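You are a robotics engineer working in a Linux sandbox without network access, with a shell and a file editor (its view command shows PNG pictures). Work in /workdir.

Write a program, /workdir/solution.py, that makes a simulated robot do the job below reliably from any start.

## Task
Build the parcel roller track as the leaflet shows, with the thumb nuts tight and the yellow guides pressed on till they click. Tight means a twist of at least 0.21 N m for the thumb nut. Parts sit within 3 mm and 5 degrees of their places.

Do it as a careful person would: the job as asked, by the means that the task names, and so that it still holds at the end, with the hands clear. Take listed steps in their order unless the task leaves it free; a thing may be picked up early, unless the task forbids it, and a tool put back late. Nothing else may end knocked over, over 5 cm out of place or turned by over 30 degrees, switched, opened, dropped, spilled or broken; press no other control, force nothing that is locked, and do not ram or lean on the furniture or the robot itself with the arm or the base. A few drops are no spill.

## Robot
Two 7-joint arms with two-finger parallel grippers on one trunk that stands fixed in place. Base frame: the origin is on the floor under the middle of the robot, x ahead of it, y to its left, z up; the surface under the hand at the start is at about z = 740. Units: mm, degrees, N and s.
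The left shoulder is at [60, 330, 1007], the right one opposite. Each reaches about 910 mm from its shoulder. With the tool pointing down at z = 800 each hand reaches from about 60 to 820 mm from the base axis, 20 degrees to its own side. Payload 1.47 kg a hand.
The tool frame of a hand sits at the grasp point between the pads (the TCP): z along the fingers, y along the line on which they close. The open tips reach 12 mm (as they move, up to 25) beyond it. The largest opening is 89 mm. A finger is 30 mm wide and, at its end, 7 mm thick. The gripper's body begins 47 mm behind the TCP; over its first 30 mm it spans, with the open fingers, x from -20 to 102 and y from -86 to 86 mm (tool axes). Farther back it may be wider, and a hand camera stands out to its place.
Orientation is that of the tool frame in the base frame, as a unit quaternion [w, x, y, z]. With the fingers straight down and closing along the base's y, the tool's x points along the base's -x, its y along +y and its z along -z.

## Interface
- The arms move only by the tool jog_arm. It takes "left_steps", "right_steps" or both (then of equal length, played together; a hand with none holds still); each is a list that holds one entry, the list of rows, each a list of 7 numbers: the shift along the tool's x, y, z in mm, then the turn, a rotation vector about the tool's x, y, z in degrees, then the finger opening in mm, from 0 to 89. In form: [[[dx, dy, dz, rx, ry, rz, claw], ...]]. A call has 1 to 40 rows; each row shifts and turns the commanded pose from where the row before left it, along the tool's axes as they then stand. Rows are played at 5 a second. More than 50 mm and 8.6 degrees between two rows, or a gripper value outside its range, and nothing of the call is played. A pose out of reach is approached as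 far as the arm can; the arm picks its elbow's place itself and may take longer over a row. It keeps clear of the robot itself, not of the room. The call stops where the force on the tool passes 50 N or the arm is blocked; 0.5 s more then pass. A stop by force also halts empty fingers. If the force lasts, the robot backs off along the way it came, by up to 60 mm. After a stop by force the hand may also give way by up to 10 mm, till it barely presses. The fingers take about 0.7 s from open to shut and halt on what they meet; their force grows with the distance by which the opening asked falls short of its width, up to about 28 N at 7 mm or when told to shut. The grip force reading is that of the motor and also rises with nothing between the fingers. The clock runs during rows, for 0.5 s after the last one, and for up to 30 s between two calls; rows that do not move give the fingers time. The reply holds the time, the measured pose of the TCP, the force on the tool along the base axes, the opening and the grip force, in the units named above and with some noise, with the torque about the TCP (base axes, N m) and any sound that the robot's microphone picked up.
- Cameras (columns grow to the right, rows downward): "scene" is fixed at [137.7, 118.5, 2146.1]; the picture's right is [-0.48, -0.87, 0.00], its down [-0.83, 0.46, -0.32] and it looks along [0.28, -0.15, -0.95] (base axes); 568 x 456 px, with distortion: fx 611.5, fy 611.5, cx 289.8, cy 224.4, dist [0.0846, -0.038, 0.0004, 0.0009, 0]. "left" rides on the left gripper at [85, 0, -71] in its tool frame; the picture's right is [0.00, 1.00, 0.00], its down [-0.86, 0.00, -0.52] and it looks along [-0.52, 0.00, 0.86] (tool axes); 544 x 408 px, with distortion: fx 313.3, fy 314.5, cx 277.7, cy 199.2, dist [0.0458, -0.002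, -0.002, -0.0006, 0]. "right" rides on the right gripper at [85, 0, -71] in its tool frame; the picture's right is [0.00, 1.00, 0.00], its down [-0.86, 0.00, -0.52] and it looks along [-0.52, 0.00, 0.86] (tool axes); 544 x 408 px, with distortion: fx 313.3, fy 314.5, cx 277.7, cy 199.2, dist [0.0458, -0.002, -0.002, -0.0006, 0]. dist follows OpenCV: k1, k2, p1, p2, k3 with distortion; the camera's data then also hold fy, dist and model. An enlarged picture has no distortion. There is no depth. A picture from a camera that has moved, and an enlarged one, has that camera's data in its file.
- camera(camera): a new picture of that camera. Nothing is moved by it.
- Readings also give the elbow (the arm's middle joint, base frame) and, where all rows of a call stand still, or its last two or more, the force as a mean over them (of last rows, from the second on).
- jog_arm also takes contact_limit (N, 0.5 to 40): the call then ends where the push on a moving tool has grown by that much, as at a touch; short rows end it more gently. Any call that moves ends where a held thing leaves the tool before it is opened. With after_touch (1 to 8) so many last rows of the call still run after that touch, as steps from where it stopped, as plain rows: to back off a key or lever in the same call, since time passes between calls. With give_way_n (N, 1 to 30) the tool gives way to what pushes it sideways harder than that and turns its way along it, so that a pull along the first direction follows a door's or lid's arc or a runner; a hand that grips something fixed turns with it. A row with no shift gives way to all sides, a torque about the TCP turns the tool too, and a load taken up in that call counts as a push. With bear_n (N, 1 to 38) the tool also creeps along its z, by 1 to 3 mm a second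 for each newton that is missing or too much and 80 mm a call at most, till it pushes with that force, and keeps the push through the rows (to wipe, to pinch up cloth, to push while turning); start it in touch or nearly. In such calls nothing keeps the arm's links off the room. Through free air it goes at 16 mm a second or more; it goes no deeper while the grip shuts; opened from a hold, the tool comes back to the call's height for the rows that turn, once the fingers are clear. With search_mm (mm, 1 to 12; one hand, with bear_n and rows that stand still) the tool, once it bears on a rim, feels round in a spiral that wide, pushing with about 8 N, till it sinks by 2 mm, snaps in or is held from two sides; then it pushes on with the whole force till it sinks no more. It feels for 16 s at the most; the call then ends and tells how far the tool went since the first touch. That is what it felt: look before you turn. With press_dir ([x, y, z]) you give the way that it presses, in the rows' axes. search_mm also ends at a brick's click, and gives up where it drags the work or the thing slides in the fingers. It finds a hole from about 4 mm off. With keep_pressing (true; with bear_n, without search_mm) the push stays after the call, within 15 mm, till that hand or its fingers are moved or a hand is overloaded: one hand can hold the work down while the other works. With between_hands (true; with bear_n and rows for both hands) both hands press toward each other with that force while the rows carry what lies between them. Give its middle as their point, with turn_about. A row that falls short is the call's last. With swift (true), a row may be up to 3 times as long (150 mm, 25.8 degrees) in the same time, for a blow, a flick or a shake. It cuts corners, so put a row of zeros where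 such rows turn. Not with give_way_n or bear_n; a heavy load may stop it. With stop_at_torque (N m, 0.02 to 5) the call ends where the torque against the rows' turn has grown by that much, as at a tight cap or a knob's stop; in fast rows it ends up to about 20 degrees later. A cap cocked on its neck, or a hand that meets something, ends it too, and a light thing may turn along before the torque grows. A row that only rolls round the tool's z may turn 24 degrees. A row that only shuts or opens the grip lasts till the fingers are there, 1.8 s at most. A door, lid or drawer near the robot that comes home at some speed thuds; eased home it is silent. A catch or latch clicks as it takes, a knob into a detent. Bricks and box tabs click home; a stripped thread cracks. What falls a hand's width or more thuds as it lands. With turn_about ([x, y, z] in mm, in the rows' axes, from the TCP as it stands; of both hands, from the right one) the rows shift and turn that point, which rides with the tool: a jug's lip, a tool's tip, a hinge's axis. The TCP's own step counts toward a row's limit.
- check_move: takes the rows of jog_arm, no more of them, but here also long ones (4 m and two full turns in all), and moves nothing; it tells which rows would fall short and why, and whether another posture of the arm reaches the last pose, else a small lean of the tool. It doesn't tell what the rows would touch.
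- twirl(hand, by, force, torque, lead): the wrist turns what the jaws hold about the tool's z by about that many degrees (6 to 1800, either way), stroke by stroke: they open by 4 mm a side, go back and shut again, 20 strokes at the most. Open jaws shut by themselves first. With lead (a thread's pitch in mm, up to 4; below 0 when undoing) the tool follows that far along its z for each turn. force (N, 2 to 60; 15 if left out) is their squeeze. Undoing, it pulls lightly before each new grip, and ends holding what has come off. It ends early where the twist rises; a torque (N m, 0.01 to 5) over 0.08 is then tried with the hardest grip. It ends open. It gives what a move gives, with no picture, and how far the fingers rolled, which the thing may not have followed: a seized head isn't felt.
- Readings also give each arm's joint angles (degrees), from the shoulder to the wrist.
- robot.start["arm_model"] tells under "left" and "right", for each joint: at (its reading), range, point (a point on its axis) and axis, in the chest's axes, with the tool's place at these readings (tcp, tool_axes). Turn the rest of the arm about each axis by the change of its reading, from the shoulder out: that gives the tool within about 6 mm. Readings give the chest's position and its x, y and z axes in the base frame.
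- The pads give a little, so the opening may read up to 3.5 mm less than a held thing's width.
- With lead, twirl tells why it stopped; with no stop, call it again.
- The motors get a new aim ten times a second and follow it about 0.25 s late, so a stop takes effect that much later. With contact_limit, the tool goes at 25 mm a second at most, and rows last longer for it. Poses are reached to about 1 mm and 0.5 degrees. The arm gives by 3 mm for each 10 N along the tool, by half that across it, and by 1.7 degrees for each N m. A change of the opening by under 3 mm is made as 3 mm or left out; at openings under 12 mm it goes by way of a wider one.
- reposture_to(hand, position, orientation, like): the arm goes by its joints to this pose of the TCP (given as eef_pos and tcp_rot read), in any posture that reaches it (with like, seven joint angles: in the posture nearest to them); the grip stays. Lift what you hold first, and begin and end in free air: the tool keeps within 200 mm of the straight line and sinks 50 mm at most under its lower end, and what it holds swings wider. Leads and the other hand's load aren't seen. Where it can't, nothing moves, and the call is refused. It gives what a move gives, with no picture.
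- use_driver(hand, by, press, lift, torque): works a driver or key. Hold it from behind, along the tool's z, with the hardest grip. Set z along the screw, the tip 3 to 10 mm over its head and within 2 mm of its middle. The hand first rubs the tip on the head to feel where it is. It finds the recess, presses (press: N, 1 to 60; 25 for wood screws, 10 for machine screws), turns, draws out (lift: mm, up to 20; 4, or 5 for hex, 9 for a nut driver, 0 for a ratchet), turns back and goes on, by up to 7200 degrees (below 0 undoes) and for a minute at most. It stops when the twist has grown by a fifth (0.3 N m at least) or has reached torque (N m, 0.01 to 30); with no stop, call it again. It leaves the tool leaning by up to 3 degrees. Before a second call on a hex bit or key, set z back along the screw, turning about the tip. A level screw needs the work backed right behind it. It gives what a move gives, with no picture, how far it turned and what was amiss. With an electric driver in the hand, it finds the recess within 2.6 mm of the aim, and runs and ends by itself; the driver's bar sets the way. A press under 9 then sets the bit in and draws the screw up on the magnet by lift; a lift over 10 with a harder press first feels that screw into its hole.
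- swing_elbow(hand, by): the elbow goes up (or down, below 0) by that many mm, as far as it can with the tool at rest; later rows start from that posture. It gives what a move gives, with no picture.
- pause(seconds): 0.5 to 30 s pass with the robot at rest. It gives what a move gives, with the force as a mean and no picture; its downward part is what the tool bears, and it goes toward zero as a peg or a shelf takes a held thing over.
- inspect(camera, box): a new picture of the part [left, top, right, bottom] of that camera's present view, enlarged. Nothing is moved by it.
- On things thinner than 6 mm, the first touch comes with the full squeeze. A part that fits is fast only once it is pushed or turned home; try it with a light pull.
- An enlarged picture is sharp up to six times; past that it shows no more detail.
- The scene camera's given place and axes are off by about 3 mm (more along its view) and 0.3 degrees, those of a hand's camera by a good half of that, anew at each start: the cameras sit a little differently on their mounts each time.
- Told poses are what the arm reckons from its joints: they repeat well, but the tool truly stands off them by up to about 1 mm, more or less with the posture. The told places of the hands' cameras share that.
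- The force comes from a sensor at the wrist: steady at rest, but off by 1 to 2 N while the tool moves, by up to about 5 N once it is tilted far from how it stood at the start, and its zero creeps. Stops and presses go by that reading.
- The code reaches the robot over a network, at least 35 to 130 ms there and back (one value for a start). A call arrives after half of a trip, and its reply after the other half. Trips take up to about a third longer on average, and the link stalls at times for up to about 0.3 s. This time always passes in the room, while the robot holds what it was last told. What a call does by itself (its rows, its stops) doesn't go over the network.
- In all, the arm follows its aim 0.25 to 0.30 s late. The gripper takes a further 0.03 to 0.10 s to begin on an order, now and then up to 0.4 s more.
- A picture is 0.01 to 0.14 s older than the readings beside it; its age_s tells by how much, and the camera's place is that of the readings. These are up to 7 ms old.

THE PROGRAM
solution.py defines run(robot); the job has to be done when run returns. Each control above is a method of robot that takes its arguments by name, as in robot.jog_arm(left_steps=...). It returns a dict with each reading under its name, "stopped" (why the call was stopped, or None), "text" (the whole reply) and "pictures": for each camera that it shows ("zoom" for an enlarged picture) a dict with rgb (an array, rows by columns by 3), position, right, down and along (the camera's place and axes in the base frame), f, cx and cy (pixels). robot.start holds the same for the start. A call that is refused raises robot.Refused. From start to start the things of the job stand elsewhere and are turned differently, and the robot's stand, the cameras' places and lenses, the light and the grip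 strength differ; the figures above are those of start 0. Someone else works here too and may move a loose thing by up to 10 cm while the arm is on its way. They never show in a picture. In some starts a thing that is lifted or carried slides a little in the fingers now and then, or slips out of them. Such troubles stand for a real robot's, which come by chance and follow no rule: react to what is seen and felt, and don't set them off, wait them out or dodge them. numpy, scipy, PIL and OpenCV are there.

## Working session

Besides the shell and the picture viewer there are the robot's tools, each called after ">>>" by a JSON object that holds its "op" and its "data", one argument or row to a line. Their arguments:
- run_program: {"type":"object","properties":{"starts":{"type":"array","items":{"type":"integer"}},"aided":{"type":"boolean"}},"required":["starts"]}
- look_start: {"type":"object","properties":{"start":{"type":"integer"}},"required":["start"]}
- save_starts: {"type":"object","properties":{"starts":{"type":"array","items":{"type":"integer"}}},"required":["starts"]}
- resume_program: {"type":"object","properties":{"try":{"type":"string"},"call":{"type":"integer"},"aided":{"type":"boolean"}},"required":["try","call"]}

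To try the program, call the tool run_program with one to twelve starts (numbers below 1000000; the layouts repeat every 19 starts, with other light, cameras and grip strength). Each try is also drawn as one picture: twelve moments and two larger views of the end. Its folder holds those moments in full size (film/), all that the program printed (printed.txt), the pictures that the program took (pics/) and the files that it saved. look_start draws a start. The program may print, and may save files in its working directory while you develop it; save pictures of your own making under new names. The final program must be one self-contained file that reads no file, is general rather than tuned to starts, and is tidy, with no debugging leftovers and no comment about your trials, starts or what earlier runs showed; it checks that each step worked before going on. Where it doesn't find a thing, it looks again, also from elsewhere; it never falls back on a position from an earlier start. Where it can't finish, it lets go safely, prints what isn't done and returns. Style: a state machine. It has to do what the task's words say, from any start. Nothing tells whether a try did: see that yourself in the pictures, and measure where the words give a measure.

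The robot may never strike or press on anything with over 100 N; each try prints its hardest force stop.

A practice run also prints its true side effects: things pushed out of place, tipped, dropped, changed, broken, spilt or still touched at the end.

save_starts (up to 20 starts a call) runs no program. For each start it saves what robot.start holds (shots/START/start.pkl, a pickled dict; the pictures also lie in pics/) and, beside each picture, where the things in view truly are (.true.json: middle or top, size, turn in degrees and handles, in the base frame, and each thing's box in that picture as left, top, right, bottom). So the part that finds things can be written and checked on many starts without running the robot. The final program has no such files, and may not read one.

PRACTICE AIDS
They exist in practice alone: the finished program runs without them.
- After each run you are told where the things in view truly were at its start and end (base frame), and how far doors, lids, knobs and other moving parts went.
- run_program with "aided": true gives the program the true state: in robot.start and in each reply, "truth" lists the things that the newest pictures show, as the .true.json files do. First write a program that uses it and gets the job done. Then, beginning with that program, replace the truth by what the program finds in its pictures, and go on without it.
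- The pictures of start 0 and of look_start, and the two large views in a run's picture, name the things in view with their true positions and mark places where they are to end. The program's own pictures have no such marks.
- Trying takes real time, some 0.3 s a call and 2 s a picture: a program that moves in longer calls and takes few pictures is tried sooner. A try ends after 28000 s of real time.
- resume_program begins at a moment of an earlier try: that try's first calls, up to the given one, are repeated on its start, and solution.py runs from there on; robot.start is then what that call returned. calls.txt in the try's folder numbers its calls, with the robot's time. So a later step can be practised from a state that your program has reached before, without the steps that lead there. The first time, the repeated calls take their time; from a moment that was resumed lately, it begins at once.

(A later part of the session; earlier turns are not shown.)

```bash
cd /workdir; cat dev/src/10_shapes.py dev/src/20_vision.py
```

```text
# --------------------------------------------------------------------------------------------
# Models of the things
# --------------------------------------------------------------------------------------------

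METAL, BLACK, YELLOW, RED, BLUE, WHITE, SHADE = range(7)


def block(xs, ys, zs):
    return np.array(list(itertools.product(xs, ys, zs)), float)


def lathe(profile, at=(0.0, 0.0), sides=24, lobes=0.0):
    """Corners of a round body along z from (radius, z) pairs; lobes is the height of six ribs."""
    angle = np.arange(sides) * 2 * np.pi / sides
    ribs = lobes * np.cos(6 * angle)
    return np.vstack([np.c_[at[0] + (r + ribs) * np.cos(angle), at[1] + (r + ribs) * np.sin(angle),
                            np.full(sides, z)] for r, z in profile])


class Solid:
    """A convex piece of a thing, in one paint."""

    def __init__(self, paint, corners):
        self.paint, self.corners = paint, np.asarray(corners, float)
        self.hull = ConvexHull(self.corners)
        planes = np.unique(self.hull.equations.round(4), axis=0)
        self.normals, self.offsets = planes[:, :3], planes[:, 3]

    def depth(self, points):
        """How far outside the points lie; below 0 is inside."""
        return (points @ self.normals.T + self.offsets).max(axis=-1)

    def hides(self, eye, points):
        at_eye = self.normals @ eye + self.offsets + 0.04
        fall = at_eye - (points @ self.normals.T + self.offsets + 0.04)
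        crossing = at_eye / np.where(np.abs(fall) < 1e-9, 1e-9, fall)
        enters = np.where(fall > -1e-9, crossing, 0.0).max(axis=1).clip(min=0.0)
        leaves = np.where(fall <= -1e-9, crossing, 1.0).min(axis=1).clip(max=1.0)
        return enters < leaves

    def cover(self, points, up, margin):
        """How far the points have to go along up for all to stay clear of the solid by margin."""
        rate = self.normals @ up
        rate[np.abs(rate) < 1e-6] = 1e-6
        crossing = (margin - self.offsets - points @ self.normals.T) / rate
        enters, leaves = crossing[:, rate < 0].max(axis=1), crossing[:, rate > 0].min(axis=1)
        return leaves[enters < leaves].max(initial=-np.inf)

    def edge_samples(self):
        """Rows of: point, step along the edge, the normals of its two faces, paint."""
        rows, normals, facets = [], self.hull.equations[:, :3], self.hull.simplices
        for a, neighbours in enumerate(self.hull.neighbors):
            for b in neighbours[neighbours > a]:
                if normals[a] @ normals[b] < 0.9999:
                    start, end = self.corners[np.intersect1d(facets[a], facets[b])]
                    count = math.ceil(np.linalg.norm(end - start) ** 0.6 / 1.2)
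                    step = (end - start) / count
                    rows += [np.r_[start + (k + 0.5) * step, step, normals[a], normals[b],
                                   self.paint] for k in range(count)]
        return np.array(rows)


class Shape:
    """A thing as a union of convex solids."""

    def __init__(self, solids):
        self.solids = solids
        self.corners = np.vstack([solid.corners for solid in solids])
        self.low, self.high = self.corners.min(axis=0), self.corners.max(axis=0)
        self.size = self.high - self.low
        self.box = block(*zip(self.low, self.high))

    @cached_property
    def edges(self):
        """Samples of the edges that are not buried in another solid."""
        kept = []
        for solid in self.solids:
            rows = solid.edge_samples()
            for other in self.solids:
                if other is not solid:
                    rows = rows[other.depth(rows[:, :3]) > 0.03]
            kept.append(rows)
        return np.vstack(kept)

    @cached_property
    def skin(self):
        """Points on the shape, about 4 mm apart along its edges."""
        points = np.vstack([self.corners, self.edges[:, :3]])
        return points[np.unique((points / 4).round(), axis=0, return_index=True)[1]]

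    def moved(self, pose):
        return Shape([Solid(solid.paint, place(pose, solid.corners)) for solid in self.solids])

    def laid(self, rotation):
        """The shape turned, with its origin in the middle of its box."""
        turned = self.moved(rotation)
        return turned.moved(shift(*-(turned.low + turned.high) / 2))


KNOB_Z = 10.0       # the middle of a thumb nut's knob, over the middle of the nut
STUD_X, STUD_Y, STUD_HEIGHT, SOCKET_X = 152.0, 66.0, 17.0, 152.0
NOTCH_XS = 38.0 * np.arange(-3, 4)
LIP_HEIGHT = 5.5
MAT_RANGES = ((-451, 451), (-231, 131))     # along the bed's x and y, as it lies at the start
TABLE_RANGES = ((-660, 660), (-262, 230))
LEAFLET_RANGES = ((-300, 300), (145, 545))


def room_shape():
    """The table, the mat and the leaflet's tent, in the frame of the bed at the start."""
    table, (front, back) = TABLE_Z - BED_Z, LEAFLET_RANGES[1]
    tent = (front, table), ((front + back) / 2, 140), (back, table)
    return Shape([Solid(SHADE, block((-1000, 1000), (-400, 800), (-60, table))),
                  Solid(SHADE, block(*MAT_RANGES, (table, MAT_Z - BED_Z))),
                  Solid(WHITE, [(x, y, z) for x in LEAFLET_RANGES[0] for y, z in tent])])


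def bed_shape():
    """The bed; its origin is the middle of its top and x runs along the arrow."""
    solids = [Solid(BLUE, block((-180, 180), (-85, 85), (-7, 0))),
              Solid(WHITE, block((-60, 20), (-8, 8), (0.1, 0.2))),
              Solid(WHITE, [(x, y, z) for x, y in ((18, -22.5), (18, 22.5), (60, 0))
                            for z in (0.1, 0.2)]),
              Solid(BLUE, block((SOCKET_X - 9.4, SOCKET_X + 9.4), (-28.4, 28.4), (-1, 19.7))),
              Solid(METAL, block((SOCKET_X - 9.5, SOCKET_X + 9.5), (-28.5, 28.5), (19.8, 19.9)))]
    for at in itertools.product((-STUD_X, STUD_X), (-STUD_Y, STUD_Y)):
        solids.append(Solid(METAL, lathe([(3.9, -1), (3.9, STUD_HEIGHT - 0.7)], at, sides=12)))
    return Shape(solids)


def rail_shape():
    solids = [Solid(METAL, block((-166, 166), (-13, 13), (0, 4))),
              Solid(METAL, block((-128, 128), (-4, 4), (2, 19)))]
    walls = np.r_[-128.0, NOTCH_XS, 128.0]
    for left, right in zip(walls, walls[1:]):
        start, end = float(left > -128), float(right < 128)
        solids.append(Solid(METAL, np.vstack([
            block((left + 3.3 * start, right - 3.3 * end), (-4, 4), (2, 26)),
            block((left + 6.3 * start, right - 6.3 * end), (-4, 4), (34,))])))
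    for x in (-STUD_X, STUD_X):
        solids.append(Solid(SHADE, lathe([(4.8, 4.1), (4.8, 4.2)], (x, 0), sides=12)))
    return Shape(solids)


def nut_shape():
    return Shape([Solid(BLACK, lathe([(8.6, 0), (8.6, 20)])),
                  Solid(BLACK, lathe([(12.7, 17.5), (14.85, 23.5), (14.85, 33.7), (13.5, 37)],
                                     sides=36, lobes=0.8))])


def roller_shape():
    solids = [Solid(METAL, lathe([(11.55, -56), (12.55, -55), (12.55, 55), (11.55, 56)]))]
    for end in (-1, 1):
        collar = lathe([(5, 55.5 * end), (5, 60.5 * end), (4.5, 61 * end)], sides=12)
        axle = lathe([(2.85, 60.5 * end), (2.85, 71 * end)], sides=12)
        solids += [Solid(BLACK, collar), Solid(METAL, axle)]
    return Shape(solids).moved(turn(y=90))


def guide_shape():
    """A bar, and under it the two lips that snap onto a rail."""
    bar = block((-127.3, 127.3), (-6.6, 6.6), (LIP_HEIGHT, 21))
    lips = [block((-125.8, 125.8), (4.3 * side, 6.55 * side), (0, 6)) for side in (-1, 1)]
    return Shape([Solid(YELLOW, corners) for corners in (bar, *lips)])


def stop_shape():
    return Shape([Solid(RED, np.vstack([block((-25, 25), (-6, 6), (-29, 29)),
                                        block((-23.5, 23.5), (-4.5, 4.5), (-31, 31))]))])


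def tip_reach(opening):
    """How far the finger tips stand beyond the TCP."""
    return float(np.interp(opening, (0, 20, 35, 45, 60, 89), (23.9, 24.8, 24.2, 23.1, 20.7, 12.0)))


def finger_blocks(opening):
    """Corners of the fingers' tips, shanks and links, in the tool frame."""
    inner, tip = opening / 2, tip_reach(opening)
    pieces = []
    for side in (-1, 1):
        def slab(thickness, *heights):
            return block((-15, 15), (side * inner, side * (inner + thickness)), heights)
        pieces += [slab(6.5, tip, tip - 18), slab(12, tip - 17, tip - 40),
                   np.vstack([slab(16, tip - 38), slab(48 - inner / 4, tip - 68)])]
    return pieces


@lru_cache
def hand_points(opening):
    """Points on the fingers, the gripper's body, its camera and the wrist, in the tool frame."""
    pieces = finger_blocks(opening) + [block((-20, 20), (-60, 60), (-47, -110)),
                                       block((20, 102), (-18, 18), (-50, -95)),
                                       block((-45, 45), (-45, 45), (-110, -250))]
    shape = Shape([Solid(BLACK, corners) for corners in pieces])
    return np.vstack([shape.corners, shape.skin])


def open_finger_tips():
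    """The outline of the fully open finger tips that a hand camera sees, in the tool frame."""
    solids = []
    for side in (-1, 1):
        solids += [Solid(BLACK, block((-0.7, 14.3), (side * 46.3, side * 52.45), (-5.4, 11.55))),
                   Solid(BLACK, block((-14.7, 13.3), (side * 44.45, side * 47.3), (-21.4, 11.05)))]
    shape = Shape(solids).moved(invert(CAMERA_TILT) @ shift(0.42, 0, -0.69))
    x, _, z = place(CAMERA_TILT, shape.edges[:, :3]).T
    shape.edges = shape.edges[(z > -5) | ((x < -2) & (z > -20))]
    return shape


CAMERA_TILT = turn(y=-31.2)
CAMERA_IN_TOOL = shift(85, 0, -71) @ CAMERA_TILT @ turn(z=90)
OPEN_FINGER_TIPS = open_finger_tips()
ROOM, BED = room_shape(), bed_shape()
CHOCKS = Shape([Solid(SHADE, block((-29, 29), (-18, 18), (-12.3, -4.7)))])      # under a roller


@dataclass(frozen=True, eq=False)
class Lie:
    """A way in which a part can rest. Its z is up, and the fingers close on it along y."""
    shape: Shape
    roll: float             # about x, from the upright lie to this one
    width: float            # between the pads
    depth: float            # of the finger tips under its top
    spots: tuple = (0,)     # along x, where it may be gripped
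    ways: tuple = (0,)      # headings to try, from that of its look from above
    leaning: tuple = (0, 0)     # about x and y, by which it leans at rest
    is_round: bool = False


def make_lie(shape, rotation, *rest, **named):
    return Lie(shape.laid(turn(z=rotation[2]) @ turn(*rotation[:2])), rotation[0], *rest, **named)


@dataclass(frozen=True, eq=False)
class Kind:
    name: str
    paint: int
    lies: tuple             # the upright one first
    bar: tuple              # length and width of its look from above, and that look's height
    entry: float            # how far it sinks between first meeting its place and resting there
    proud: float            # how much too high it rests until it is made fast
    pecks: tuple            # steps along x and y and about z by which to feel for its place
    bedding: float = 0      # the push with which the hand that holds it sets it in
    push: float = 0         # the most that it takes to press it home
    passing: tuple = ()     # how far from its middle two hands grip it, to turn it over

    @property
    def upright(self):
        return self.lies[0]

    @property
    def is_long(self):
        return self.upright.shape.size[0] > 100


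RAIL_SPOTS = (0, -19, 19, -57, 57, -95, 95)
GUIDE_SPOTS = (0, -25, 25, -55, 55, -75, 75)
RAIL = Kind("rail", METAL,
            (make_lie(rail_shape(), (0, 0, 0), 8, 24, RAIL_SPOTS),
             make_lie(rail_shape(), (90, 0, 0), 34, 14, RAIL_SPOTS[:3], (0, 180), (16.7, 0))),
            (332, 26, 753), 17, 0, (1.2, 1.2, 0.4), passing=(19, 57))
NUT = Kind("thumb nut", BLACK,
           (make_lie(nut_shape(), (0, 0, 0), 31, 13, ways=(0, 30), is_round=True),
            make_lie(nut_shape(), (0, 90, 0), 31, 22, (5,), tuple(range(0, 360, 30)), (0, -16.5)),
            make_lie(nut_shape(), (0, 180, 0), 31, 30, ways=(0, 30), is_round=True)),
           (26, 26, 774), 6, 7, (1.5, 1.5, 0))
ROLLER = Kind("roller", METAL,
              (make_lie(roller_shape(), (0, 0, 0), 25, 16, (0, -15, 15, -30, 30)),),
              (113, 25, 762), 15, 0, (1.2, 1.5, 0))
GUIDE = Kind("side guide", YELLOW,
             (make_lie(guide_shape(), (0, 0, 0), 14, 12, GUIDE_SPOTS),
              make_lie(guide_shape(), (90, 0, 0), 21, 11, GUIDE_SPOTS, (0, 180)),
              make_lie(guide_shape(), (180, 0, 0), 14, 16, GUIDE_SPOTS)),
             (256, 14, 760), 4, 1.3, (0, 1.3, 0.5), bedding=8, push=34, passing=(75, 75))
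STOP = Kind("end stop", RED,
            (make_lie(stop_shape(), (0, 0, 0), 12, 22, ways=(0, 90)),
             make_lie(stop_shape(), (0, 90, 0), 12, 22, (0, 15), (0, 90)),
             make_lie(stop_shape(), (90, 0, 90), 50, 10, (0, 15), (0, 45, 90, 135))),
            (50, 14, 775), 20, 0, (1.3, 1.3, 0), bedding=24, push=24)
# --------------------------------------------------------------------------------------------
# Vision: fitting models to pictures
# --------------------------------------------------------------------------------------------

SEEN, PLAINLY_SEEN, WELL_SEEN = 0.27, 0.37, 0.45     # degrees to which a model matches a picture


def sample(image, uv):
    flat = uv.reshape(len(uv), -1, 2).astype(np.float32)
    values = cv2.remap(image, flat, None, cv2.INTER_LINEAR, borderMode=cv2.BORDER_REPLICATE)
    return values.reshape(uv.shape[:-1] + image.shape[2:])


def edge_field(rgb):
    """Per pixel the doubled direction of the colour gradient; its length nears 1 at an edge."""
    level = cv2.blur(rgb.mean(axis=2), (5, 5))[..., None] + 15.0
    gx, gy = (cv2.Sobel(rgb, cv2.CV_32F, *order) / (8 * level) for order in ((1, 0), (0, 1)))
    xx, yy, xy = (gx * gx).sum(axis=2), (gy * gy).sum(axis=2), (gx * gy).sum(axis=2)
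    total = xx + yy + 6 * np.median(xx + yy) + 0.03 ** 2
    return np.dstack([(xx - yy) / total, 2 * xy / total]).astype(np.float32)


def paint_field(rgb):
    """Per pixel how well it matches each paint, from 0 to 1."""
    red, green, blue = np.moveaxis(np.log(rgb + 3.0), 2, 0)
    warm, cool = red - green + 0.1, blue - green
    tinge = np.maximum(np.abs(warm), np.abs(cool))
    light = rgb.max(axis=2)
    mat = light[(tinge < 0.1) & (light > 55)]
    light = light / (np.percentile(mat, 40) if mat.size > 500 else 100.0)
    grey = ramp(tinge, 0.36, 0.22)
    paints = {METAL: grey * ramp(light, 0.25, 0.45),
              BLACK: ramp(light, 0.72, 0.52) * ramp(tinge, 0.6, 0.35) * ramp(cool - warm, 0.5, 0.3),
              YELLOW: (ramp(cool + warm, -0.35, -0.6) * ramp(cool, -0.4, -0.6)
                       * ramp(warm, 0.75, 0.55)),
              RED: ramp(warm, 0.55, 0.85) * ramp(cool, -0.75, -0.45),
              BLUE: ramp(cool - warm, 0.16, 0.34),
              WHITE: grey * ramp(light, 0.8, 1.1) * ramp(cool - warm, 0.25, 0.12),
              SHADE: ramp(light, 1.3, 0.8)}
    return np.dstack([paints[paint] for paint in sorted(paints)]).astype(np.float32)


@dataclass
class Outline:
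    """The edges of a shape that one view shows."""
    view: "View"
    points: np.ndarray      # in the shape's frame
    normals: np.ndarray     # in the picture, pointing away from the shape
    weights: np.ndarray
    paints: np.ndarray
    rim: np.ndarray         # on the silhouette, as opposed to a crease

    def pixels(self, pose):
        return self.view.pixel(place(pose, self.points))

    def slopes(self, pose):
        """How the pixels move with each of the pose's six freedoms."""
        here = self.pixels(pose)
        return np.stack([(self.pixels(pose @ twist(step)) - here) / 0.05
                         for step in 0.05 * np.eye(6)], axis=-1)

    def paint_match(self, uv):
        """Whether the paint lies inside the edge and, at a rim, not outside. uv is (n, k, 2)."""
        height, width, count = self.view.paints.shape
        found = []
        for side in (-2.0, 2.0):
            u, v = np.moveaxis(np.rint(uv + side * self.normals[:, None]).astype(int), -1, 0)
            index = (v.clip(0, height - 1) * width + u.clip(0, width - 1)) * count
            found.append(self.view.paints.ravel()[index + self.paints[:, None]])
        plain = self.rim & (self.paints != METAL) & (self.paints != SHADE)
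        return (0.1 + 0.9 * found[0]) * (1.0 - 0.6 * plain[:, None] * found[1])

    def response(self, uv):
        """How well the picture shows each edge at the pixels uv, from 0 to 1."""
        edges = sample(self.view.edges, uv)
        nx, ny = self.normals[:, :1], self.normals[:, 1:]
        along_normal = edges[..., 0] * (nx * nx - ny * ny) + edges[..., 1] * 2 * nx * ny
        return along_normal.clip(min=0.0) * self.paint_match(uv)

    def nearest_edges(self, pose, radius):
        """The best edge within radius pixels of each sample: its pixel and its quality."""
        offsets = np.arange(-radius - 1, radius + 1.01, 0.5)
        line = self.pixels(pose)[:, None] + offsets[:, None] * self.normals[:, None]
        sideways = self.normals[:, None, ::-1] * (1, -1)
        colour = sum(sample(self.view.rgb, line + s * sideways) for s in (-1, 0, 1)) / 3
        slope = np.linalg.norm(colour[:, 2:] - colour[:, :-2], axis=2)
        before, peak, after = slope[:, :-2], slope[:, 1:-1], slope[:, 2:]
        line, offsets = line[:, 2:-2], offsets[2:-2]
        quality = peak / (peak + 0.06 * colour[:, 2:-2].mean(axis=2) + 1.5) * self.response(line)
        quality *= (peak >= before) & (peak > after)
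        best = np.arange(len(line)), (quality * np.exp(-(offsets / radius) ** 2)).argmax(axis=1)
        bend = np.minimum(before[best] - 2 * peak[best] + after[best], -1e-6)
        finer = (0.25 * (before[best] - after[best]) / bend).clip(-0.25, 0.25)
        return line[best] + finer[:, None] * self.normals, quality[best]


class View:
    """A picture with its camera. blind marks the pixels that show the robot itself."""

    def __init__(self, picture):
        self.pose = make_pose(picture["position"],
                              np.c_[picture["right"], picture["down"], picture["along"]])
        self.focus = np.array([picture["f"], picture.get("fy", picture["f"])], float)
        self.centre = np.array([picture["cx"], picture["cy"]], float) - 0.5
        self.dist = picture.get("dist")
        self.rgb = cv2.GaussianBlur(np.asarray(picture["rgb"], np.float32), (0, 0), 0.7)
        self.blind = np.zeros(self.rgb.shape[:2], np.uint8)

    @cached_property
    def edges(self):
        return edge_field(self.rgb)

    @cached_property
    def paints(self):
        return paint_field(self.rgb)

    def pixel(self, points):
        """Where points of the base frame show; those behind the camera land far outside."""
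        local = (points - self.pose[:3, 3]) @ self.pose[:3, :3]
        flat = (local[..., :2] / local[..., 2:].clip(min=1.0)).clip(-2.0, 2.0)
        if self.dist is not None:
            k1, k2, p1, p2, k3 = self.dist
            x, y = flat[..., 0], flat[..., 1]
            r2 = x * x + y * y
            gain = 1 + r2 * (k1 + r2 * (k2 + r2 * k3))
            flat = np.stack([x * gain + 2 * p1 * x * y + p2 * (r2 + 2 * x * x),
                             y * gain + p1 * (r2 + 2 * y * y) + 2 * p2 * x * y], axis=-1)
        return self.centre + self.focus * flat

    def shows(self, uv, margin=4):
        height, width = self.blind.shape
        u, v = np.moveaxis(np.rint(uv).astype(int), -1, 0)
        inside = (u >= margin) & (u < width - margin) & (v >= margin) & (v < height - margin)
        return inside & (self.blind[v.clip(0, height - 1), u.clip(0, width - 1)] == 0)

    def mask(self, bodies):
        """The pixels that convex bodies, given by their corners, cover; with a small margin."""
        covered = np.zeros_like(self.blind)
        for corners in bodies:
            hull = cv2.convexHull(self.pixel(corners).round().astype(np.int32))
            cv2.fillConvexPoly(covered, hull, 1)
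        return cv2.dilate(covered, np.ones((9, 9)))

    def outline(self, shape, pose, others=()):
        """The visible edges of the shape; others holds the (shape, pose) pairs that may hide it."""
        rows, eye = shape.edges, place(invert(pose), self.pose[:3, 3])
        sight = eye - rows[:, :3]
        sight /= np.linalg.norm(sight, axis=1, keepdims=True)
        first, second = (sight * rows[:, 6:9]).sum(axis=1), (sight * rows[:, 9:12]).sum(axis=1)
        rim = first * second <= 0
        sharp = ((rows[:, 6:9] * rows[:, 9:12]).sum(axis=1) < 0.85) & (rows[:, 12] != BLACK)
        keep = rim | (sharp & (np.maximum(first, second) > 0.35))
        keep &= self.shows(self.pixel(place(pose, rows[:, :3])))
        rows, rim = rows[keep], rim[keep]
        for other, other_pose in [(shape, pose), *others]:
            to_other = invert(other_pose)
            eye, points = place(to_other, self.pose[:3, 3]), place(to_other @ pose, rows[:, :3])
            seen = ~np.any([solid.hides(eye, points) for solid in other.solids], axis=0)
            rows, rim = rows[seen], rim[seen]
        here = self.pixel(place(pose, rows[:, :3]))
        along = self.pixel(place(pose, rows[:, :3] + rows[:, 3:6])) - here
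        outward = self.pixel(place(pose, rows[:, :3] + rows[:, 6:9] + rows[:, 9:12])) - here
        length = np.linalg.norm(along, axis=1) + 1e-9
        normals = along[:, ::-1] * (1, -1) / length[:, None]
        normals *= np.where((normals * outward).sum(axis=1) < 0, -1, 1)[:, None]
        weights = np.minimum(length / 4, 1) * np.where(rim, 1, 0.8)
        weights *= unstacked(here, normals, length, rim)
        keep = weights > 0
        return Outline(self, rows[keep, :3], normals[keep], weights[keep],
                       rows[keep, 12].astype(int), rim[keep])


def unstacked(uv, normals, lengths, rim):
    """Weights by which edges too close to tell apart count once, as their outermost rim."""
    tangents = normals[:, ::-1] * (1, -1)
    outside = uv @ normals.T - (uv * normals).sum(axis=1)
    along = uv @ tangents.T - (uv * tangents).sum(axis=1)
    alike = normals @ normals.T
    twins = (np.abs(outside) < 2.5) & (np.abs(along) <= lengths / 2 + 1e-6) & (np.abs(alike) > 0.9)
    keep = ~(twins & rim & (~rim[:, None] | ((outside < -0.01) & (alike > 0)))).any(axis=1)
    return keep / (twins & keep).sum(axis=1).clip(min=1)


@dataclass
class Fit:
    pose: np.ndarray
    match: float        # the share of the expected edges that the pictures show
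    amount: float       # how many edge samples were expected


def outlines_of(views, shape, pose, others):
    near = [(other, at) for other, at in others
            if apart(at, pose) < 100 + (other.size.max() + shape.size.max()) / 2]
    return [o for o in (view.outline(shape, pose, near) for view in views) if len(o.points)]


def judge(views, shape, pose, others=()):
    """How well the views show the shape at this pose. Each of its four sides has to show."""
    shown, amounts = np.zeros(4), np.zeros(4)
    for outline in outlines_of(views, shape, pose, others):
        here = outline.pixels(pose)
        target, quality = outline.nearest_edges(pose, 1.5)
        seen = np.sqrt(quality) * np.exp(-((target - here) ** 2).sum(axis=1) / 1.5 ** 2)
        lengthwise = (outline.pixels(pose @ shift(x=1)) - here).mean(axis=0)
        angles = np.degrees(np.arctan2(*outline.normals.T[::-1])) - heading_of(lengthwise)
        sides = np.rint(angles / 90).astype(int) % 4
        shown += np.bincount(sides, outline.weights * seen, 4)
        amounts += np.bincount(sides, outline.weights, 4)
    if not amounts.any():
        return Fit(pose, 0.0, 0.0)
    shares = np.log(shown / amounts.clip(min=1e-6) + 0.05)
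    match = math.exp(np.average(shares, weights=amounts.clip(max=8))) - 0.05
    return Fit(pose, match, amounts.sum())


def search(views, shape, pose, spans, others=()):
    """The best pose on grids that reach spans along each of the six freedoms, two at a time."""
    outlines = outlines_of(views, shape, pose, others)
    if not outlines:
        return pose
    slopes, grids, best = np.vstack([outline.slopes(pose) for outline in outlines]), {}, np.zeros(6)
    for axis in np.flatnonzero(spans):
        pixels = spans[axis] * np.percentile(np.linalg.norm(slopes[..., axis], axis=1), 80)
        grids[axis] = np.linspace(-spans[axis], spans[axis], 2 * int(min(pixels / 1.4, 14)) + 3)
    pairs = [pair for pair in ((1, 5), (0, 1), (2, 4), (0, 2), (0, 5)) if set(pair) <= set(grids)]
    for pair in (pairs or [tuple(grids)]) * 2:
        values = np.array(list(itertools.product(*(grids[axis] for axis in pair))))
        trials = np.tile(best, (len(values), 1))
        trials[:, pair] = values
        turns = Rotation.from_rotvec(trials[:, 3:], degrees=True).as_matrix()
        scores = 0.0
        for outline in outlines:
            points = (turns @ outline.points.T).transpose(2, 0, 1) + trials[:, :3]
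            scores += outline.weights @ outline.response(outline.view.pixel(place(pose, points)))
        scores *= 1 - 0.03 * ((values / np.take(spans, pair)) ** 2).sum(axis=1)
        best = trials[scores.argmax()]
    return pose @ twist(best)


def refine(views, shape, pose, spread, others=(), prior=None):
    """Pulls the model's edges onto the pictures'. spread is the doubt in prior's six freedoms."""
    to_prior = invert(pose if prior is None else prior)
    stiffness = np.diag(1.0 / np.square(spread))
    for radius in (3.0, 2.0, 1.5):
        outlines = outlines_of(views, shape, pose, others)
        targets = [outline.nearest_edges(pose, radius) for outline in outlines]
        for _ in range(3):
            normal, pull = stiffness.copy(), -stiffness @ untwist(to_prior @ pose)
            for outline, (target, quality) in zip(outlines, targets):
                miss = ((target - outline.pixels(pose)) * outline.normals).sum(axis=1)
                slopes = np.einsum("ni,nij->nj", outline.normals, outline.slopes(pose))
                weights = outline.weights * quality / (1 + (miss / (0.35 * radius)) ** 2)
                normal += slopes.T @ (slopes * weights[:, None])
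                pull += slopes.T @ (weights * miss)
            pose = pose @ twist(np.linalg.solve(normal, pull))
    return judge(views, shape, pose, others)
```

```bash
cd /workdir; cat dev/vt.py dev/dbg.py dev/reall.py; awk '/^SURVEY call 80/,/^LOOK call 164/' runs/040_start210/log.txt | grep -v '^   #' | cut -c1-200
```

```text
# helpers for looking at fits while developing
import sys,glob,json,pickle,os
src=''.join(open(f).read()+'\n\n' for f in sorted(glob.glob('/workdir/dev/src/*.py')))
open('/tmp/sol.py','w').write(src); sys.path.insert(0,'/tmp')
from sol import *
from PIL import Image
np.set_printoptions(suppress=True,precision=2,linewidth=200)
BEDS={0:(635,-120),7:(635,-120),16:(635,-120),1:(735,30),2:(685,-70),10:(685,-70),11:(685,-70),18:(685,-70),3:(635,30),4:(635,-70),14:(635,-70),5:(585,-20),6:(685,-120),17:(685,-120),8:(685,-170),15:(685,-170),9:(585,-120),12:(635,-20),13:(685,-20)}
def load(path):
    d=json.load(open(path[:-4]+'.json')); d['rgb']=np.array(Image.open(path).convert('RGB')); return d
def draw(view,items,scale=2,crop=None,others=()):
    im=cv2.resize((255*(view.rgb/255)**0.7).astype(np.uint8),None,fx=scale,fy=scale,interpolation=cv2.INTER_CUBIC)
    im[cv2.resize(view.blind,im.shape[1::-1],interpolation=cv2.INTER_NEAREST)>0,2]=120
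    allp=[]
    for shape,pose in items:
        o=view.outline(shape,pose,others)
        if not len(o.points): continue
        uv=o.pixels(pose); r=o.response(uv[:,None])[:,0]; allp.append(uv)
        for p,q in zip(uv,r):
            cv2.circle(im,tuple(int(v) for v in ((p+.5)*scale-.5)*16),12,(int(255*(1-q)),int(255*q),0),-1,cv2.LINE_AA,4)
    if crop and allp:
        a=np.vstack(allp); lo=np.maximum((a.min(0)-crop)*scale,0).astype(int); hi=((a.max(0)+crop)*scale).astype(int); im=im[lo[1]:hi[1],lo[0]:hi[0]]
    return im
def sheet(ims,cols,out='/workdir/view/a.png',cell=None):
    if cell: ims=[cv2.resize(i,None,fx=min(cell[0]/i.shape[1],cell[1]/i.shape[0]),fy=min(cell[0]/i.shape[1],cell[1]/i.shape[0]),interpolation=cv2.INTER_AREA) for i in ims]
    W=max(i.shape[1] for i in ims);H=max(i.shape[0] for i in ims); M=np.zeros((H*((len(ims)+cols-1)//cols),W*cols,3),np.uint8)
    for k,i in enumerate(ims): M[k//cols*H:k//cols*H+i.shape[0],k%cols*W:k%cols*W+i.shape[1]]=i
    Image.fromarray(M).save(out)
def show(p): return np.r_[p[:3,3],Rotation.from_matrix(p[:3,:3]).as_euler('xyz',degrees=True)]
def unpack(d):
    v=View.__new__(View); v.pose=d['pose'].copy(); v.focus=d['focus']; v.centre=d['centre']; v.dist=d['dist']; v.blind=d['blind']
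    v.rgb=cv2.GaussianBlur(d['raw'].astype(np.float32),(0,0),0.7) if 'raw' in d else d['rgb'].astype(np.float32); return v
def datas(): 
    for f in sorted(glob.glob('/workdir/runs/*/data.pkl')): yield int(f.split('start')[1].split('/')[0]),pickle.load(open(f,'rb'))
def truebed(s): return shift(*BEDS[s%19],756)@turn(z=-90)
KINDS=(RAIL,NUT,ROLLER,GUIDE,STOP)
NM={"rail":"notched rail","thumb nut":"thumb nut","roller":"steel roller","side guide":"side guide","end stop":"end stop"}
import sol as _sol
_NAMED = {}
for _n, _k in dict(RAIL=RAIL, NUT=NUT, ROLLER=ROLLER, GUIDE=GUIDE, STOP=STOP).items():
    _NAMED[_n] = _k
    for _i, _l in enumerate(_k.lies):
        _NAMED[f"{_n}.{_i}"] = _l; _NAMED[f"{_n}.{_i}.shape"] = _l.shape
for _n in "BED ROOM CHOCKS Job Arm Table Slot Part Plan View Shape Solid State Fit".split(): _NAMED[_n] = getattr(_sol,_n)
def _vs(self,d): self.__dict__.update(d); self.rgb=self.rgb.astype(np.float32)
View.__setstate__=_vs
def snap(run,call):
    """the last snapshot made before that call"""
    fs=[f for f in glob.glob(f'/workdir/runs/{run}/snap/*.pkl') if int(os.path.basename(f)[:4])<call]
    order=[f"{int(l.split()[2]):04d}_{l.split()[0]}.pkl" for l in open(f'/workdir/runs/{run}/log.txt') if re.match(r'[A-Z_]+ call',l)]
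    f=max(fs,key=lambda f:len(order)-order[::-1].index(os.path.basename(f)))
    class U(pickle.Unpickler):
        def persistent_load(self,key): return None if key=='robot' else _NAMED[key]
    job,*_=U(open(f,'rb')).load(); return job,State[os.path.basename(f)[5:-4]]
_looks={}
def looks(run):
    if run not in _looks:
        L=pickle.load(open(f'/workdir/runs/{run}/looks.pkl','rb'))
        files=sorted((f for f in glob.glob(f'/workdir/runs/{run}/pics/*.png') if not os.path.basename(f).startswith('000')),key=lambda f:int(os.path.basename(f).split('_')[0]))
        skip=len(files)-max(l['pic'] for l in L) if len(files)<max(l['pic'] for l in L) else 0
        for l in L: l['file']=files[l['pic']-1+skip]
        _looks[run]={l['call']:l for l in L}
    return _looks[run]
def getview(run,call):
    l=looks(run)[call]; v=View(load(l['file'])); v.pose=l['pose']
    v.blind=v.mask([place(l['tool'],c) for c in finger_blocks(l['width'])]); v.tool=l['tool']; v.truth=l['truth']; return v
def scenes(run,cam='scene'):
    """the stitched scene views of a run, in order"""
    fs=sorted(glob.glob(f'/workdir/runs/{run}/pics/*.png'),key=lambda f:int(os.path.basename(f).split('_')[0])); out=[]
    for i,f in enumerate(fs):
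        if re.search(cam+'.png',f) and len(fs)>i+9 and all(g.endswith('zoom.png') for g in fs[i+1:i+10]): out.append(fs[i:i+10])
    return out
def scene(run,k,fix=None):
    fs=scenes(run)[k]; v=stitch(load(fs[0]),[load(f) for f in fs[1:]])
    if fix is not None: v.pose=fix@v.pose
    return v
def overs(run):
    """the hand overviews of a run"""
    L=pickle.load(open(f'/workdir/runs/{run}/over.pkl','rb')); S=scenes(run,'(left|right)'); out=[]
    for l,fs in zip(L,S):
        v=stitch(load(fs[0]),[load(f) for f in fs[1:]]); v.pose=l['pose']; v.blind=np.unpackbits(l['blind'])[:v.blind.size].reshape(v.blind.shape); v.call=l['call']; v.truth=l['truth']; out.append(v)
    return out
# ---- development overlay: logging and snapshots ----
import pickle, time, os, json, traceback, io, warnings
warnings.simplefilter("ignore")
np.set_printoptions(suppress=True, precision=2, linewidth=200)
_LOG = []
_NAMED = {}
for _n, _k in dict(RAIL=RAIL, NUT=NUT, ROLLER=ROLLER, GUIDE=GUIDE, STOP=STOP).items():
    _NAMED[_n] = _k
    for _i, _l in enumerate(_k.lies):
        _NAMED[f"{_n}.{_i}"] = _l
        _NAMED[f"{_n}.{_i}.shape"] = _l.shape
for _n in "BED ROOM CHOCKS Job Arm Table Slot Part Plan View Shape Solid State Fit".split():
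    _NAMED[_n] = globals()[_n]
_IDS = {id(v): k for k, v in _NAMED.items()}


class _Spy:
    def __init__(self, robot):
        self._r, self.start, self.Refused, self.calls, self.clock, self.last = robot, robot.start, robot.Refused, 0, 0.0, robot.start
        self.pics, self.truth = 0, None
    def __getattr__(self, name):
        f = getattr(self._r, name)
        def call(**kw):
            self.calls += 1
            try:
                r = f(**kw)
            except self.Refused as e:
                log(f"   #{self.calls} {name} REFUSED {e}")
                raise
            self.clock, self.last = r.get("clock", self.clock), r
            self.pics += bool(r.get("pictures"))
            if r.get("truth"): self.truth = r["truth"]
            side = "left" if "left_steps" in kw or "left" in (kw.get("hand"), kw.get("camera")) else "right"
            if name == "camera":
                log(f"   #{self.calls} camera {kw['camera']}")
            elif name != "inspect":
                rows = kw.get(side + "_steps", [[]])[0]
                heard = re.findall(r"heard[^\n]*", r["text"])
                opts = {k: v for k, v in kw.items() if not k.endswith("_steps") and k not in ("like", "orientation", "position", "hand", "camera")}
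                log(f"   #{self.calls} t={self.clock:.1f} {name} {side[0]} n={len(rows)} {opts or ''} p={r.get(side+'_eef_pos')} F={r.get(side+'_contact_force')} T={r.get(side+'_wrist_torque')} w={r.get(side+'_width')} {r['stopped'] or ''} {heard or ''}")
            return r
        return call


def log(text):
    with open("log.txt", "a") as f:
        f.write(text + "\n")


def _six(p):
    return np.r_[p[:3, 3], Rotation.from_matrix(p[:3, :3]).as_euler("xyz", degrees=True)].round(1).tolist()


def _dump(obj, path, spy):
    class P(pickle.Pickler):
        def persistent_id(self, o):
            return "robot" if o is spy else _IDS.get(id(o))
    with open(path, "wb") as f:
        P(f).dump(obj)


def _load(path, spy):
    class U(pickle.Unpickler):
        def persistent_load(self, key):
            return spy if key == "robot" else _NAMED[key]
    with open(path, "rb") as f:
        return U(f).load()


def _view_state(self):
    return {k: (v.astype(np.float16) if k == "rgb" else v) for k, v in self.__dict__.items() if k not in ("edges", "paints")}
def _view_set(self, d):
    self.__dict__.update(d); self.rgb = self.rgb.astype(np.float32)
View.__getstate__, View.__setstate__ = _view_state, _view_set


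def _wrap(owner, name, after):
    f = getattr(owner, name) if not isinstance(owner, dict) else owner[name]
    def g(*a, **k):
        r = f(*a, **k)
        try:
            after(r, *a, **k)
        except Exception as e:
            log(f"   (log failed {name}: {e!r})")
        return r
    if isinstance(owner, dict): owner[name] = g
    else: setattr(owner, name, g)


_FITS = []
_wrap(globals(), "refine", lambda r, views, shape, pose, *a, **k: _FITS.append((r, pose)))
_BEST = []
_wrap(globals(), "best_fit", lambda r, *a: _BEST.append(r[1]))
def _m():
    return f"match {_FITS[-1][0].match:.2f}/{_FITS[-1][0].amount:.0f}"
_old_held = Job.locate_held
def _locate_held(self, view, *a, **k):
    before, n = self.held, len(_FITS)
    try:
        return _old_held(self, view, *a, **k)
    finally:
        log(f"  held {[round(f.match, 2) for f, _ in _FITS[n:]] or [0]} change {untwist(invert(before) @ self.held).round(1).tolist()} pose {_six(self.arm.pose @ self.held)}")
Job.locate_held = _locate_held
_old_track = Job.locate_track
def _locate_track(self, view, *a, **k):
    before = self.table.bed
    try:
        return _old_track(self, view, *a, **k)
    finally:
        log(f"  track {_m()} change {untwist(invert(before) @ self.table.bed).round(2).tolist()} bed {_six(self.table.bed)}")
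Job.locate_track = _locate_track
_wrap(Job, "locate_laid", lambda r, self, view, slot, *a, **k: log(f"  laid {slot.kind.name} {_m()} off-home {untwist(invert(slot.home) @ invert(self.table.bed) @ _FITS[-1][0].pose).round(1).tolist()}" + (f" misfit {np.round(self.table.misfit(slot, r), 1)}" if r is not None else " NONE")))
_wrap(globals(), "fit_closely", lambda r, views, part, table: log(f"  closely {r.kind.name} lie {r.kind.lies.index(r.lie)} match {_BEST[-1].match:.2f}/{_BEST[-1].amount:.0f} {_six(r.pose)} from {_six(part.pose)}"))
_wrap(globals(), "find_parts", lambda r, *a: [log(f"  found {p.kind.name} {s:.2f} lie {p.kind.lies.index(p.lie)} {_six(p.pose)}") for s, p in r] + [log("  found ---")])
_wrap(globals(), "fit_finger_tips", lambda r, views: log(f"  tips {len(views)} {r.match:.2f} {[round(f.match, 2) for f, _ in _FITS[-9:]]} singly {[round(judge([v], OPEN_FINGER_TIPS, r.pose).match, 2) for v in views]}"))
_wrap(Arm, "calibrate", lambda r, self: log(f"  calibrate {self.side} {None if self.mount_fix is None else untwist(self.mount_fix).round(2).tolist()}"))
def _plan_log(r, self):
    p = r[0]
    log(f"  plan {r[1].name} " + ("NONE" if p is None else f"{p.arm.side} cost {p.cost:.1f} open {p.opening} tool-in-part {_six(invert(p.held))} grip {_six(p.grip)} goal {_six(p.goal)} slack {p.arm.slack(p.grip):.0f},{p.arm.slack(p.goal @ invert(p.held)):.0f}"))
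_wrap(Job, "make_plan", _plan_log)
_LOOKS = []
def _look_log(r, self):
    _LOOKS.append(dict(call=self.robot.calls, pic=self.robot.pics, side=self.side, pose=r.pose, tool=self.pose, width=self.width, truth=self.robot.truth))
_wrap(Arm, "look", _look_log)
_OVER = []
def _over_log(r, self, *a):
    _OVER.append(dict(call=self.robot.calls, pic=self.robot.pics, side=self.side, pose=r.pose, blind=np.packbits(r.blind), truth=self.robot.truth))
_wrap(Arm, "overview", _over_log)

_old_step = Job.step
def _step(self, state):
    spy = self.robot
    os.makedirs("snap", exist_ok=True)
    _dump((self, state, spy.calls, spy.pics), f"snap/{spy.calls:04d}_{state.name}.pkl", spy)
    number = self.table.slots.index(self.slot) + 1 if self.slot else 0
    log(f"{state.name} call {spy.calls} t={spy.clock:.0f} cpu={time.process_time():.0f} slot {number} {self.slot.kind.name if self.slot else ''}")
    troubles = self.troubles
    r = _old_step(self, state)
    if self.troubles != troubles:
        log(f"!! TROUBLE in {state.name}")
    return r
Job.step = _step
_print = print
def print(*a):
    log("PRINT " + " ".join(map(str, a)))
    _print(*a)


def run(robot):
    spy = _Spy(robot)
    conf = json.load(open("/workdir/dev/conf.json")) if os.path.exists("/workdir/dev/conf.json") else {}
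    state, job = State.CALIBRATE, None
    if conf.get("skip_tighten"):
        def _skip(self):
            self.reviewed.add(NUT)
            return self.finish_slot()
        Job.tighten = _skip
    try:
        if conf.get("resume") and robot.start["clock"] > 0:
            job, state, spy.calls, spy.pics = _load(conf["resume"], spy)
            for arm in job.arms:
                arm.reading = robot.start
        else:
            job = Job(spy)
        while state is not State.END:
            if conf.get("until") and job.table and job.table.slots[conf["until"] - 1].done:
                break
            if conf.get("survey_only") and state is State.CHOOSE:
                break
            if job.troubles >= conf.get("troubles", 99) or spy.clock > conf.get("clock", 1e9):
                break
            state = job.step(state)
        _print(f"t={spy.clock:.0f} calls={spy.calls} pics={spy.pics} cpu={time.process_time():.0f} troubles={job.troubles} done={''.join('x' if s.done else '.' for s in job.table.slots)} {[(i+1, s.doubt) for i, s in enumerate(job.table.slots) if s.doubt]}")
    except Exception:
        log(traceback.format_exc())
        _print(traceback.format_exc()[-300:])
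    finally:
        pickle.dump(_LOOKS, open("looks.pkl", "wb"))
        pickle.dump(_OVER, open("over.pkl", "wb"))
# every hand-camera look of the runs again, offline, against the truth; prints statistics
import sys,time,collections; sys.path.insert(0,'/workdir/dev')
from vt import *
import sol
F=[]; old=sol.refine
def rf(*a,**k):
    r=old(*a,**k); F.append(r); return r
sol.refine=rf
B=[]; ob=sol.best_fit
def bf(*a):
    r=ob(*a); B.append(r[1]); return r
sol.best_fit=bf
S=collections.defaultdict(list)
def truth(v,k,pose):
    tr=min((t for t in v.truth if NM[k.name]==t['name']),key=lambda t:math.dist(t['centre'],pose[:3,3]),default=None)
    return np.full(3,np.nan) if tr is None else (pose[:3,3]-tr['centre'])@levelled(pose)[:3,:3]
what=sys.argv[1].split(','); kinds=sys.argv[2].split(',')
for run in sys.argv[3:]:
  q=None
  for c in looks(run):
    job,state=snap(run,c)
    if state.name not in what or job.slot is None or not any(n in job.slot.kind.name for n in kinds): continue
    if job.troubles>7 or (job.troubles>1 and run<"023"): break
    v=getview(run,c); T=job.table; k=job.slot.kind; key=(state.name,k.name); tag=(run[4:],c)
    T.track=T.built(RAIL,ROLLER)
    qq=Rotation.from_matrix(v.tool[:3,:3]).as_quat()
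    job.arm.reading={**job.arm.reading,job.arm.side+'_eef_pos':v.tool[:3,3],job.arm.side+'_tcp_rot':[qq[3],*qq[:3]]}
    if state is State.LOOK:
        p,f=fit_best(v,k,look_alikes(k,job.part.pose),T,True); q=sol.fit_closely([v],p,T); cu=v
        S[key].append((tag,B[-1].match,*truth(v,k,q.pose)))
    elif state is State.APPROACH and q is not None:
        shape=q.lie.shape; f=refine([v],shape,search([v],shape,q.pose,(5,5,0,0,0,2),T.assembly()),(3,*LEVEL_SPREAD[1:]),T.assembly())
        q=sol.fit_closely([cu,v],replace(q,pose=f.pose),T); S[key].append((tag,B[-1].match,*truth(v,k,q.pose)))
    elif state is State.PLACE:
        F.clear(); ok=job.locate_held(v); S[key].append((tag,max(f.match for f in F),*truth(v,k,v.tool@job.held)))
        b=T.bed
        try: job.locate_track(v)
        except Trouble: pass
        S[('track',k.name)].append((tag,F[-1].match,*untwist(invert(b)@T.bed)[:3]))
    elif state is State.REVIEW:
        b=T.bed
        try: job.locate_track(v)
        except Trouble: pass
        S[('trackR',k.name)].append((tag,F[-1].match,*untwist(invert(b)@T.bed)[:3]))
    elif state is State.CHECK:
        b=T.bed
        try: job.locate_track(v)
        except Trouble: pass
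        S[('trackC',k.name)].append((tag,F[-1].match,*untwist(invert(b)@T.bed)[:3]))
        F.clear(); r=job.locate_laid(v,job.slot)
        S[key].append((tag,max(f.match for f in F),*(truth(v,k,T.bed@r) if r is not None else [np.nan]*3)))
for key in sorted(S):
    A=np.array([r[1:] for r in S[key]]); worst=np.nanargmax(np.nan_to_num(np.abs(A[:,1:]).max(1),nan=99))
    print(f'{key[0]:8s} {key[1]:10s} n={len(A):3d} match',np.percentile(A[:,0],[0,10,50]).round(2),'rms',np.sqrt(np.nanmean(A[:,1:]**2,0)).round(2),'mean',np.nanmean(A[:,1:],0).round(2),'worst',S[key][worst][0],A[worst].round(1))
    if os.environ.get('V'):
        for r in S[key]: print('    ',r[0],np.round(r[1:],2))
SURVEY call 80 t=124 cpu=25 slot 1 rail
  found side guide 0.63 lie 0 [685.7, -325.1, 759.5, -0.0, -0.0, -0.2]
  found side guide 0.57 lie 0 [784.0, -353.4, 759.5, 0.0, -0.0, -0.6]
  found end stop 0.73 lie 0 [571.2, -109.4, 780.0, 0.0, -0.0, -0.0]
  found rail 0.64 lie 0 [686.3, -265.2, 766.0, -0.0, -0.0, -0.1]
  found rail 0.20 lie 1 [719.7, 457.1, 760.4, 16.7, -0.1, 0.1]
  found thumb nut 0.81 lie 0 [529.1, 46.5, 767.5, -0.0, 0.0, -97.3]
  found thumb nut 0.80 lie 0 [587.2, 32.3, 767.5, -0.0, 0.0, -86.4]
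  found thumb nut 0.78 lie 0 [497.1, -86.2, 758.5, 0.0, 0.0, -79.0]
  found thumb nut 0.77 lie 0 [511.5, -16.4, 767.5, -0.0, -0.0, -69.6]
  found roller 0.63 lie 0 [599.1, 271.1, 761.5, 0.0, -0.0, 0.3]
  found roller 0.56 lie 0 [775.3, 271.1, 761.6, -0.0, -0.0, 0.2]
  found roller 0.53 lie 0 [598.7, 385.0, 761.5, 0.0, 0.0, 0.2]
  found roller 0.45 lie 0 [775.0, 385.1, 761.6, -0.0, -0.0, 0.2]
  found roller 0.45 lie 0 [598.7, 326.9, 761.5, -0.0, 0.0, 0.3]
  found roller 0.44 lie 0 [775.0, 327.2, 761.5, -0.0, -0.0, 0.0]
  found roller 0.38 lie 0 [774.9, 443.3, 761.6, -0.0, -0.0, 0.1]
  found ---
  found side guide 0.63 lie 0 [685.7, -325.1, 759.5, -0.0, -0.0, -0.2]
  found side guide 0.57 lie 0 [784.0, -353.4, 759.5, 0.0, -0.0, -0.6]
  found end stop 0.73 lie 0 [571.2, -109.4, 780.0, 0.0, -0.0, -0.0]
  found rail 0.64 lie 0 [686.3, -265.2, 766.0, -0.0, -0.0, -0.1]
  found rail 0.20 lie 1 [719.7, 457.1, 760.4, 16.7, -0.1, 0.1]
  found thumb nut 0.81 lie 0 [529.1, 46.5, 767.5, -0.0, 0.0, -97.3]
  found thumb nut 0.80 lie 0 [587.2, 32.3, 767.5, -0.0, 0.0, -86.4]
  found thumb nut 0.78 lie 0 [497.1, -86.2, 758.5, 0.0, 0.0, -79.0]
  found thumb nut 0.77 lie 0 [511.5, -16.4, 767.5, -0.0, -0.0, -69.6]
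  found roller 0.63 lie 0 [599.1, 271.1, 761.5, 0.0, -0.0, 0.3]
  found roller 0.56 lie 0 [775.3, 271.1, 761.6, -0.0, -0.0, 0.2]
  found roller 0.53 lie 0 [598.7, 385.0, 761.5, 0.0, 0.0, 0.2]
  found roller 0.53 lie 0 [774.4, 326.8, 761.5, 0.0, -0.0, -0.2]
  found roller 0.51 lie 0 [774.5, 385.0, 761.5, -0.0, -0.0, -0.1]
  found roller 0.51 lie 0 [598.2, 327.0, 761.5, 0.0, -0.0, -0.0]
  found roller 0.50 lie 0 [774.6, 443.2, 761.5, 0.0, -0.0, 0.0]
  found ---
  found side guide 0.63 lie 0 [685.7, -325.1, 759.5, -0.0, -0.0, -0.2]
  found side guide 0.57 lie 0 [784.0, -353.4, 759.5, 0.0, -0.0, -0.6]
  found end stop 0.73 lie 0 [571.2, -109.4, 780.0, 0.0, -0.0, -0.0]
  found rail 0.73 lie 0 [685.3, -264.8, 766.0, 0.0, 0.0, -0.2]
  found rail 0.20 lie 1 [719.7, 457.1, 760.4, 16.7, -0.1, 0.1]
  found thumb nut 0.81 lie 0 [529.1, 46.5, 767.5, -0.0, 0.0, -97.3]
  found thumb nut 0.80 lie 0 [587.2, 32.3, 767.5, -0.0, 0.0, -86.4]
  found thumb nut 0.78 lie 0 [497.1, -86.2, 758.5, 0.0, 0.0, -79.0]
  found thumb nut 0.77 lie 0 [511.5, -16.4, 767.5, -0.0, -0.0, -69.6]
  found roller 0.63 lie 0 [599.1, 271.1, 761.5, 0.0, -0.0, 0.3]
  found roller 0.56 lie 0 [775.3, 271.1, 761.6, -0.0, -0.0, 0.2]
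  found roller 0.53 lie 0 [598.7, 385.0, 761.5, 0.0, 0.0, 0.2]
  found roller 0.53 lie 0 [774.4, 326.8, 761.5, 0.0, -0.0, -0.2]
  found roller 0.51 lie 0 [774.5, 385.0, 761.5, -0.0, -0.0, -0.1]
  found roller 0.51 lie 0 [598.2, 327.0, 761.5, 0.0, -0.0, -0.0]
  found roller 0.50 lie 0 [774.6, 443.2, 761.5, 0.0, -0.0, 0.0]
  found ---
  found side guide 0.63 lie 0 [685.7, -325.1, 759.5, -0.0, -0.0, -0.2]
  found side guide 0.57 lie 0 [784.0, -353.4, 759.5, 0.0, -0.0, -0.6]
  found end stop 0.73 lie 0 [571.2, -109.4, 780.0, 0.0, -0.0, -0.0]
  found rail 0.73 lie 0 [685.3, -264.8, 766.0, 0.0, 0.0, -0.2]
  found rail 0.25 lie 0 [674.4, 275.9, 766.0, -0.0, -0.0, 0.2]
  found thumb nut 0.81 lie 0 [529.1, 46.5, 767.5, -0.0, 0.0, -97.3]
  found thumb nut 0.80 lie 0 [587.2, 32.3, 767.5, -0.0, 0.0, -86.4]
  found thumb nut 0.78 lie 0 [497.1, -86.2, 758.5, 0.0, 0.0, -79.0]
  found thumb nut 0.77 lie 0 [511.5, -16.4, 767.5, -0.0, -0.0, -69.6]
  found roller 0.63 lie 0 [599.1, 271.1, 761.5, 0.0, -0.0, 0.3]
  found roller 0.56 lie 0 [775.3, 271.1, 761.6, -0.0, -0.0, 0.2]
  found roller 0.53 lie 0 [598.7, 385.0, 761.5, 0.0, 0.0, 0.2]
  found roller 0.53 lie 0 [774.4, 326.8, 761.5, 0.0, -0.0, -0.2]
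  found roller 0.51 lie 0 [774.5, 385.0, 761.5, -0.0, -0.0, -0.1]
  found roller 0.51 lie 0 [598.2, 327.0, 761.5, 0.0, -0.0, -0.0]
  found roller 0.50 lie 0 [774.6, 443.2, 761.5, 0.0, -0.0, 0.0]
  found ---
CHOOSE call 164 t=219 cpu=164 slot 1 rail
LOOK call 164 t=219 cpu=164 slot 1 rail
```

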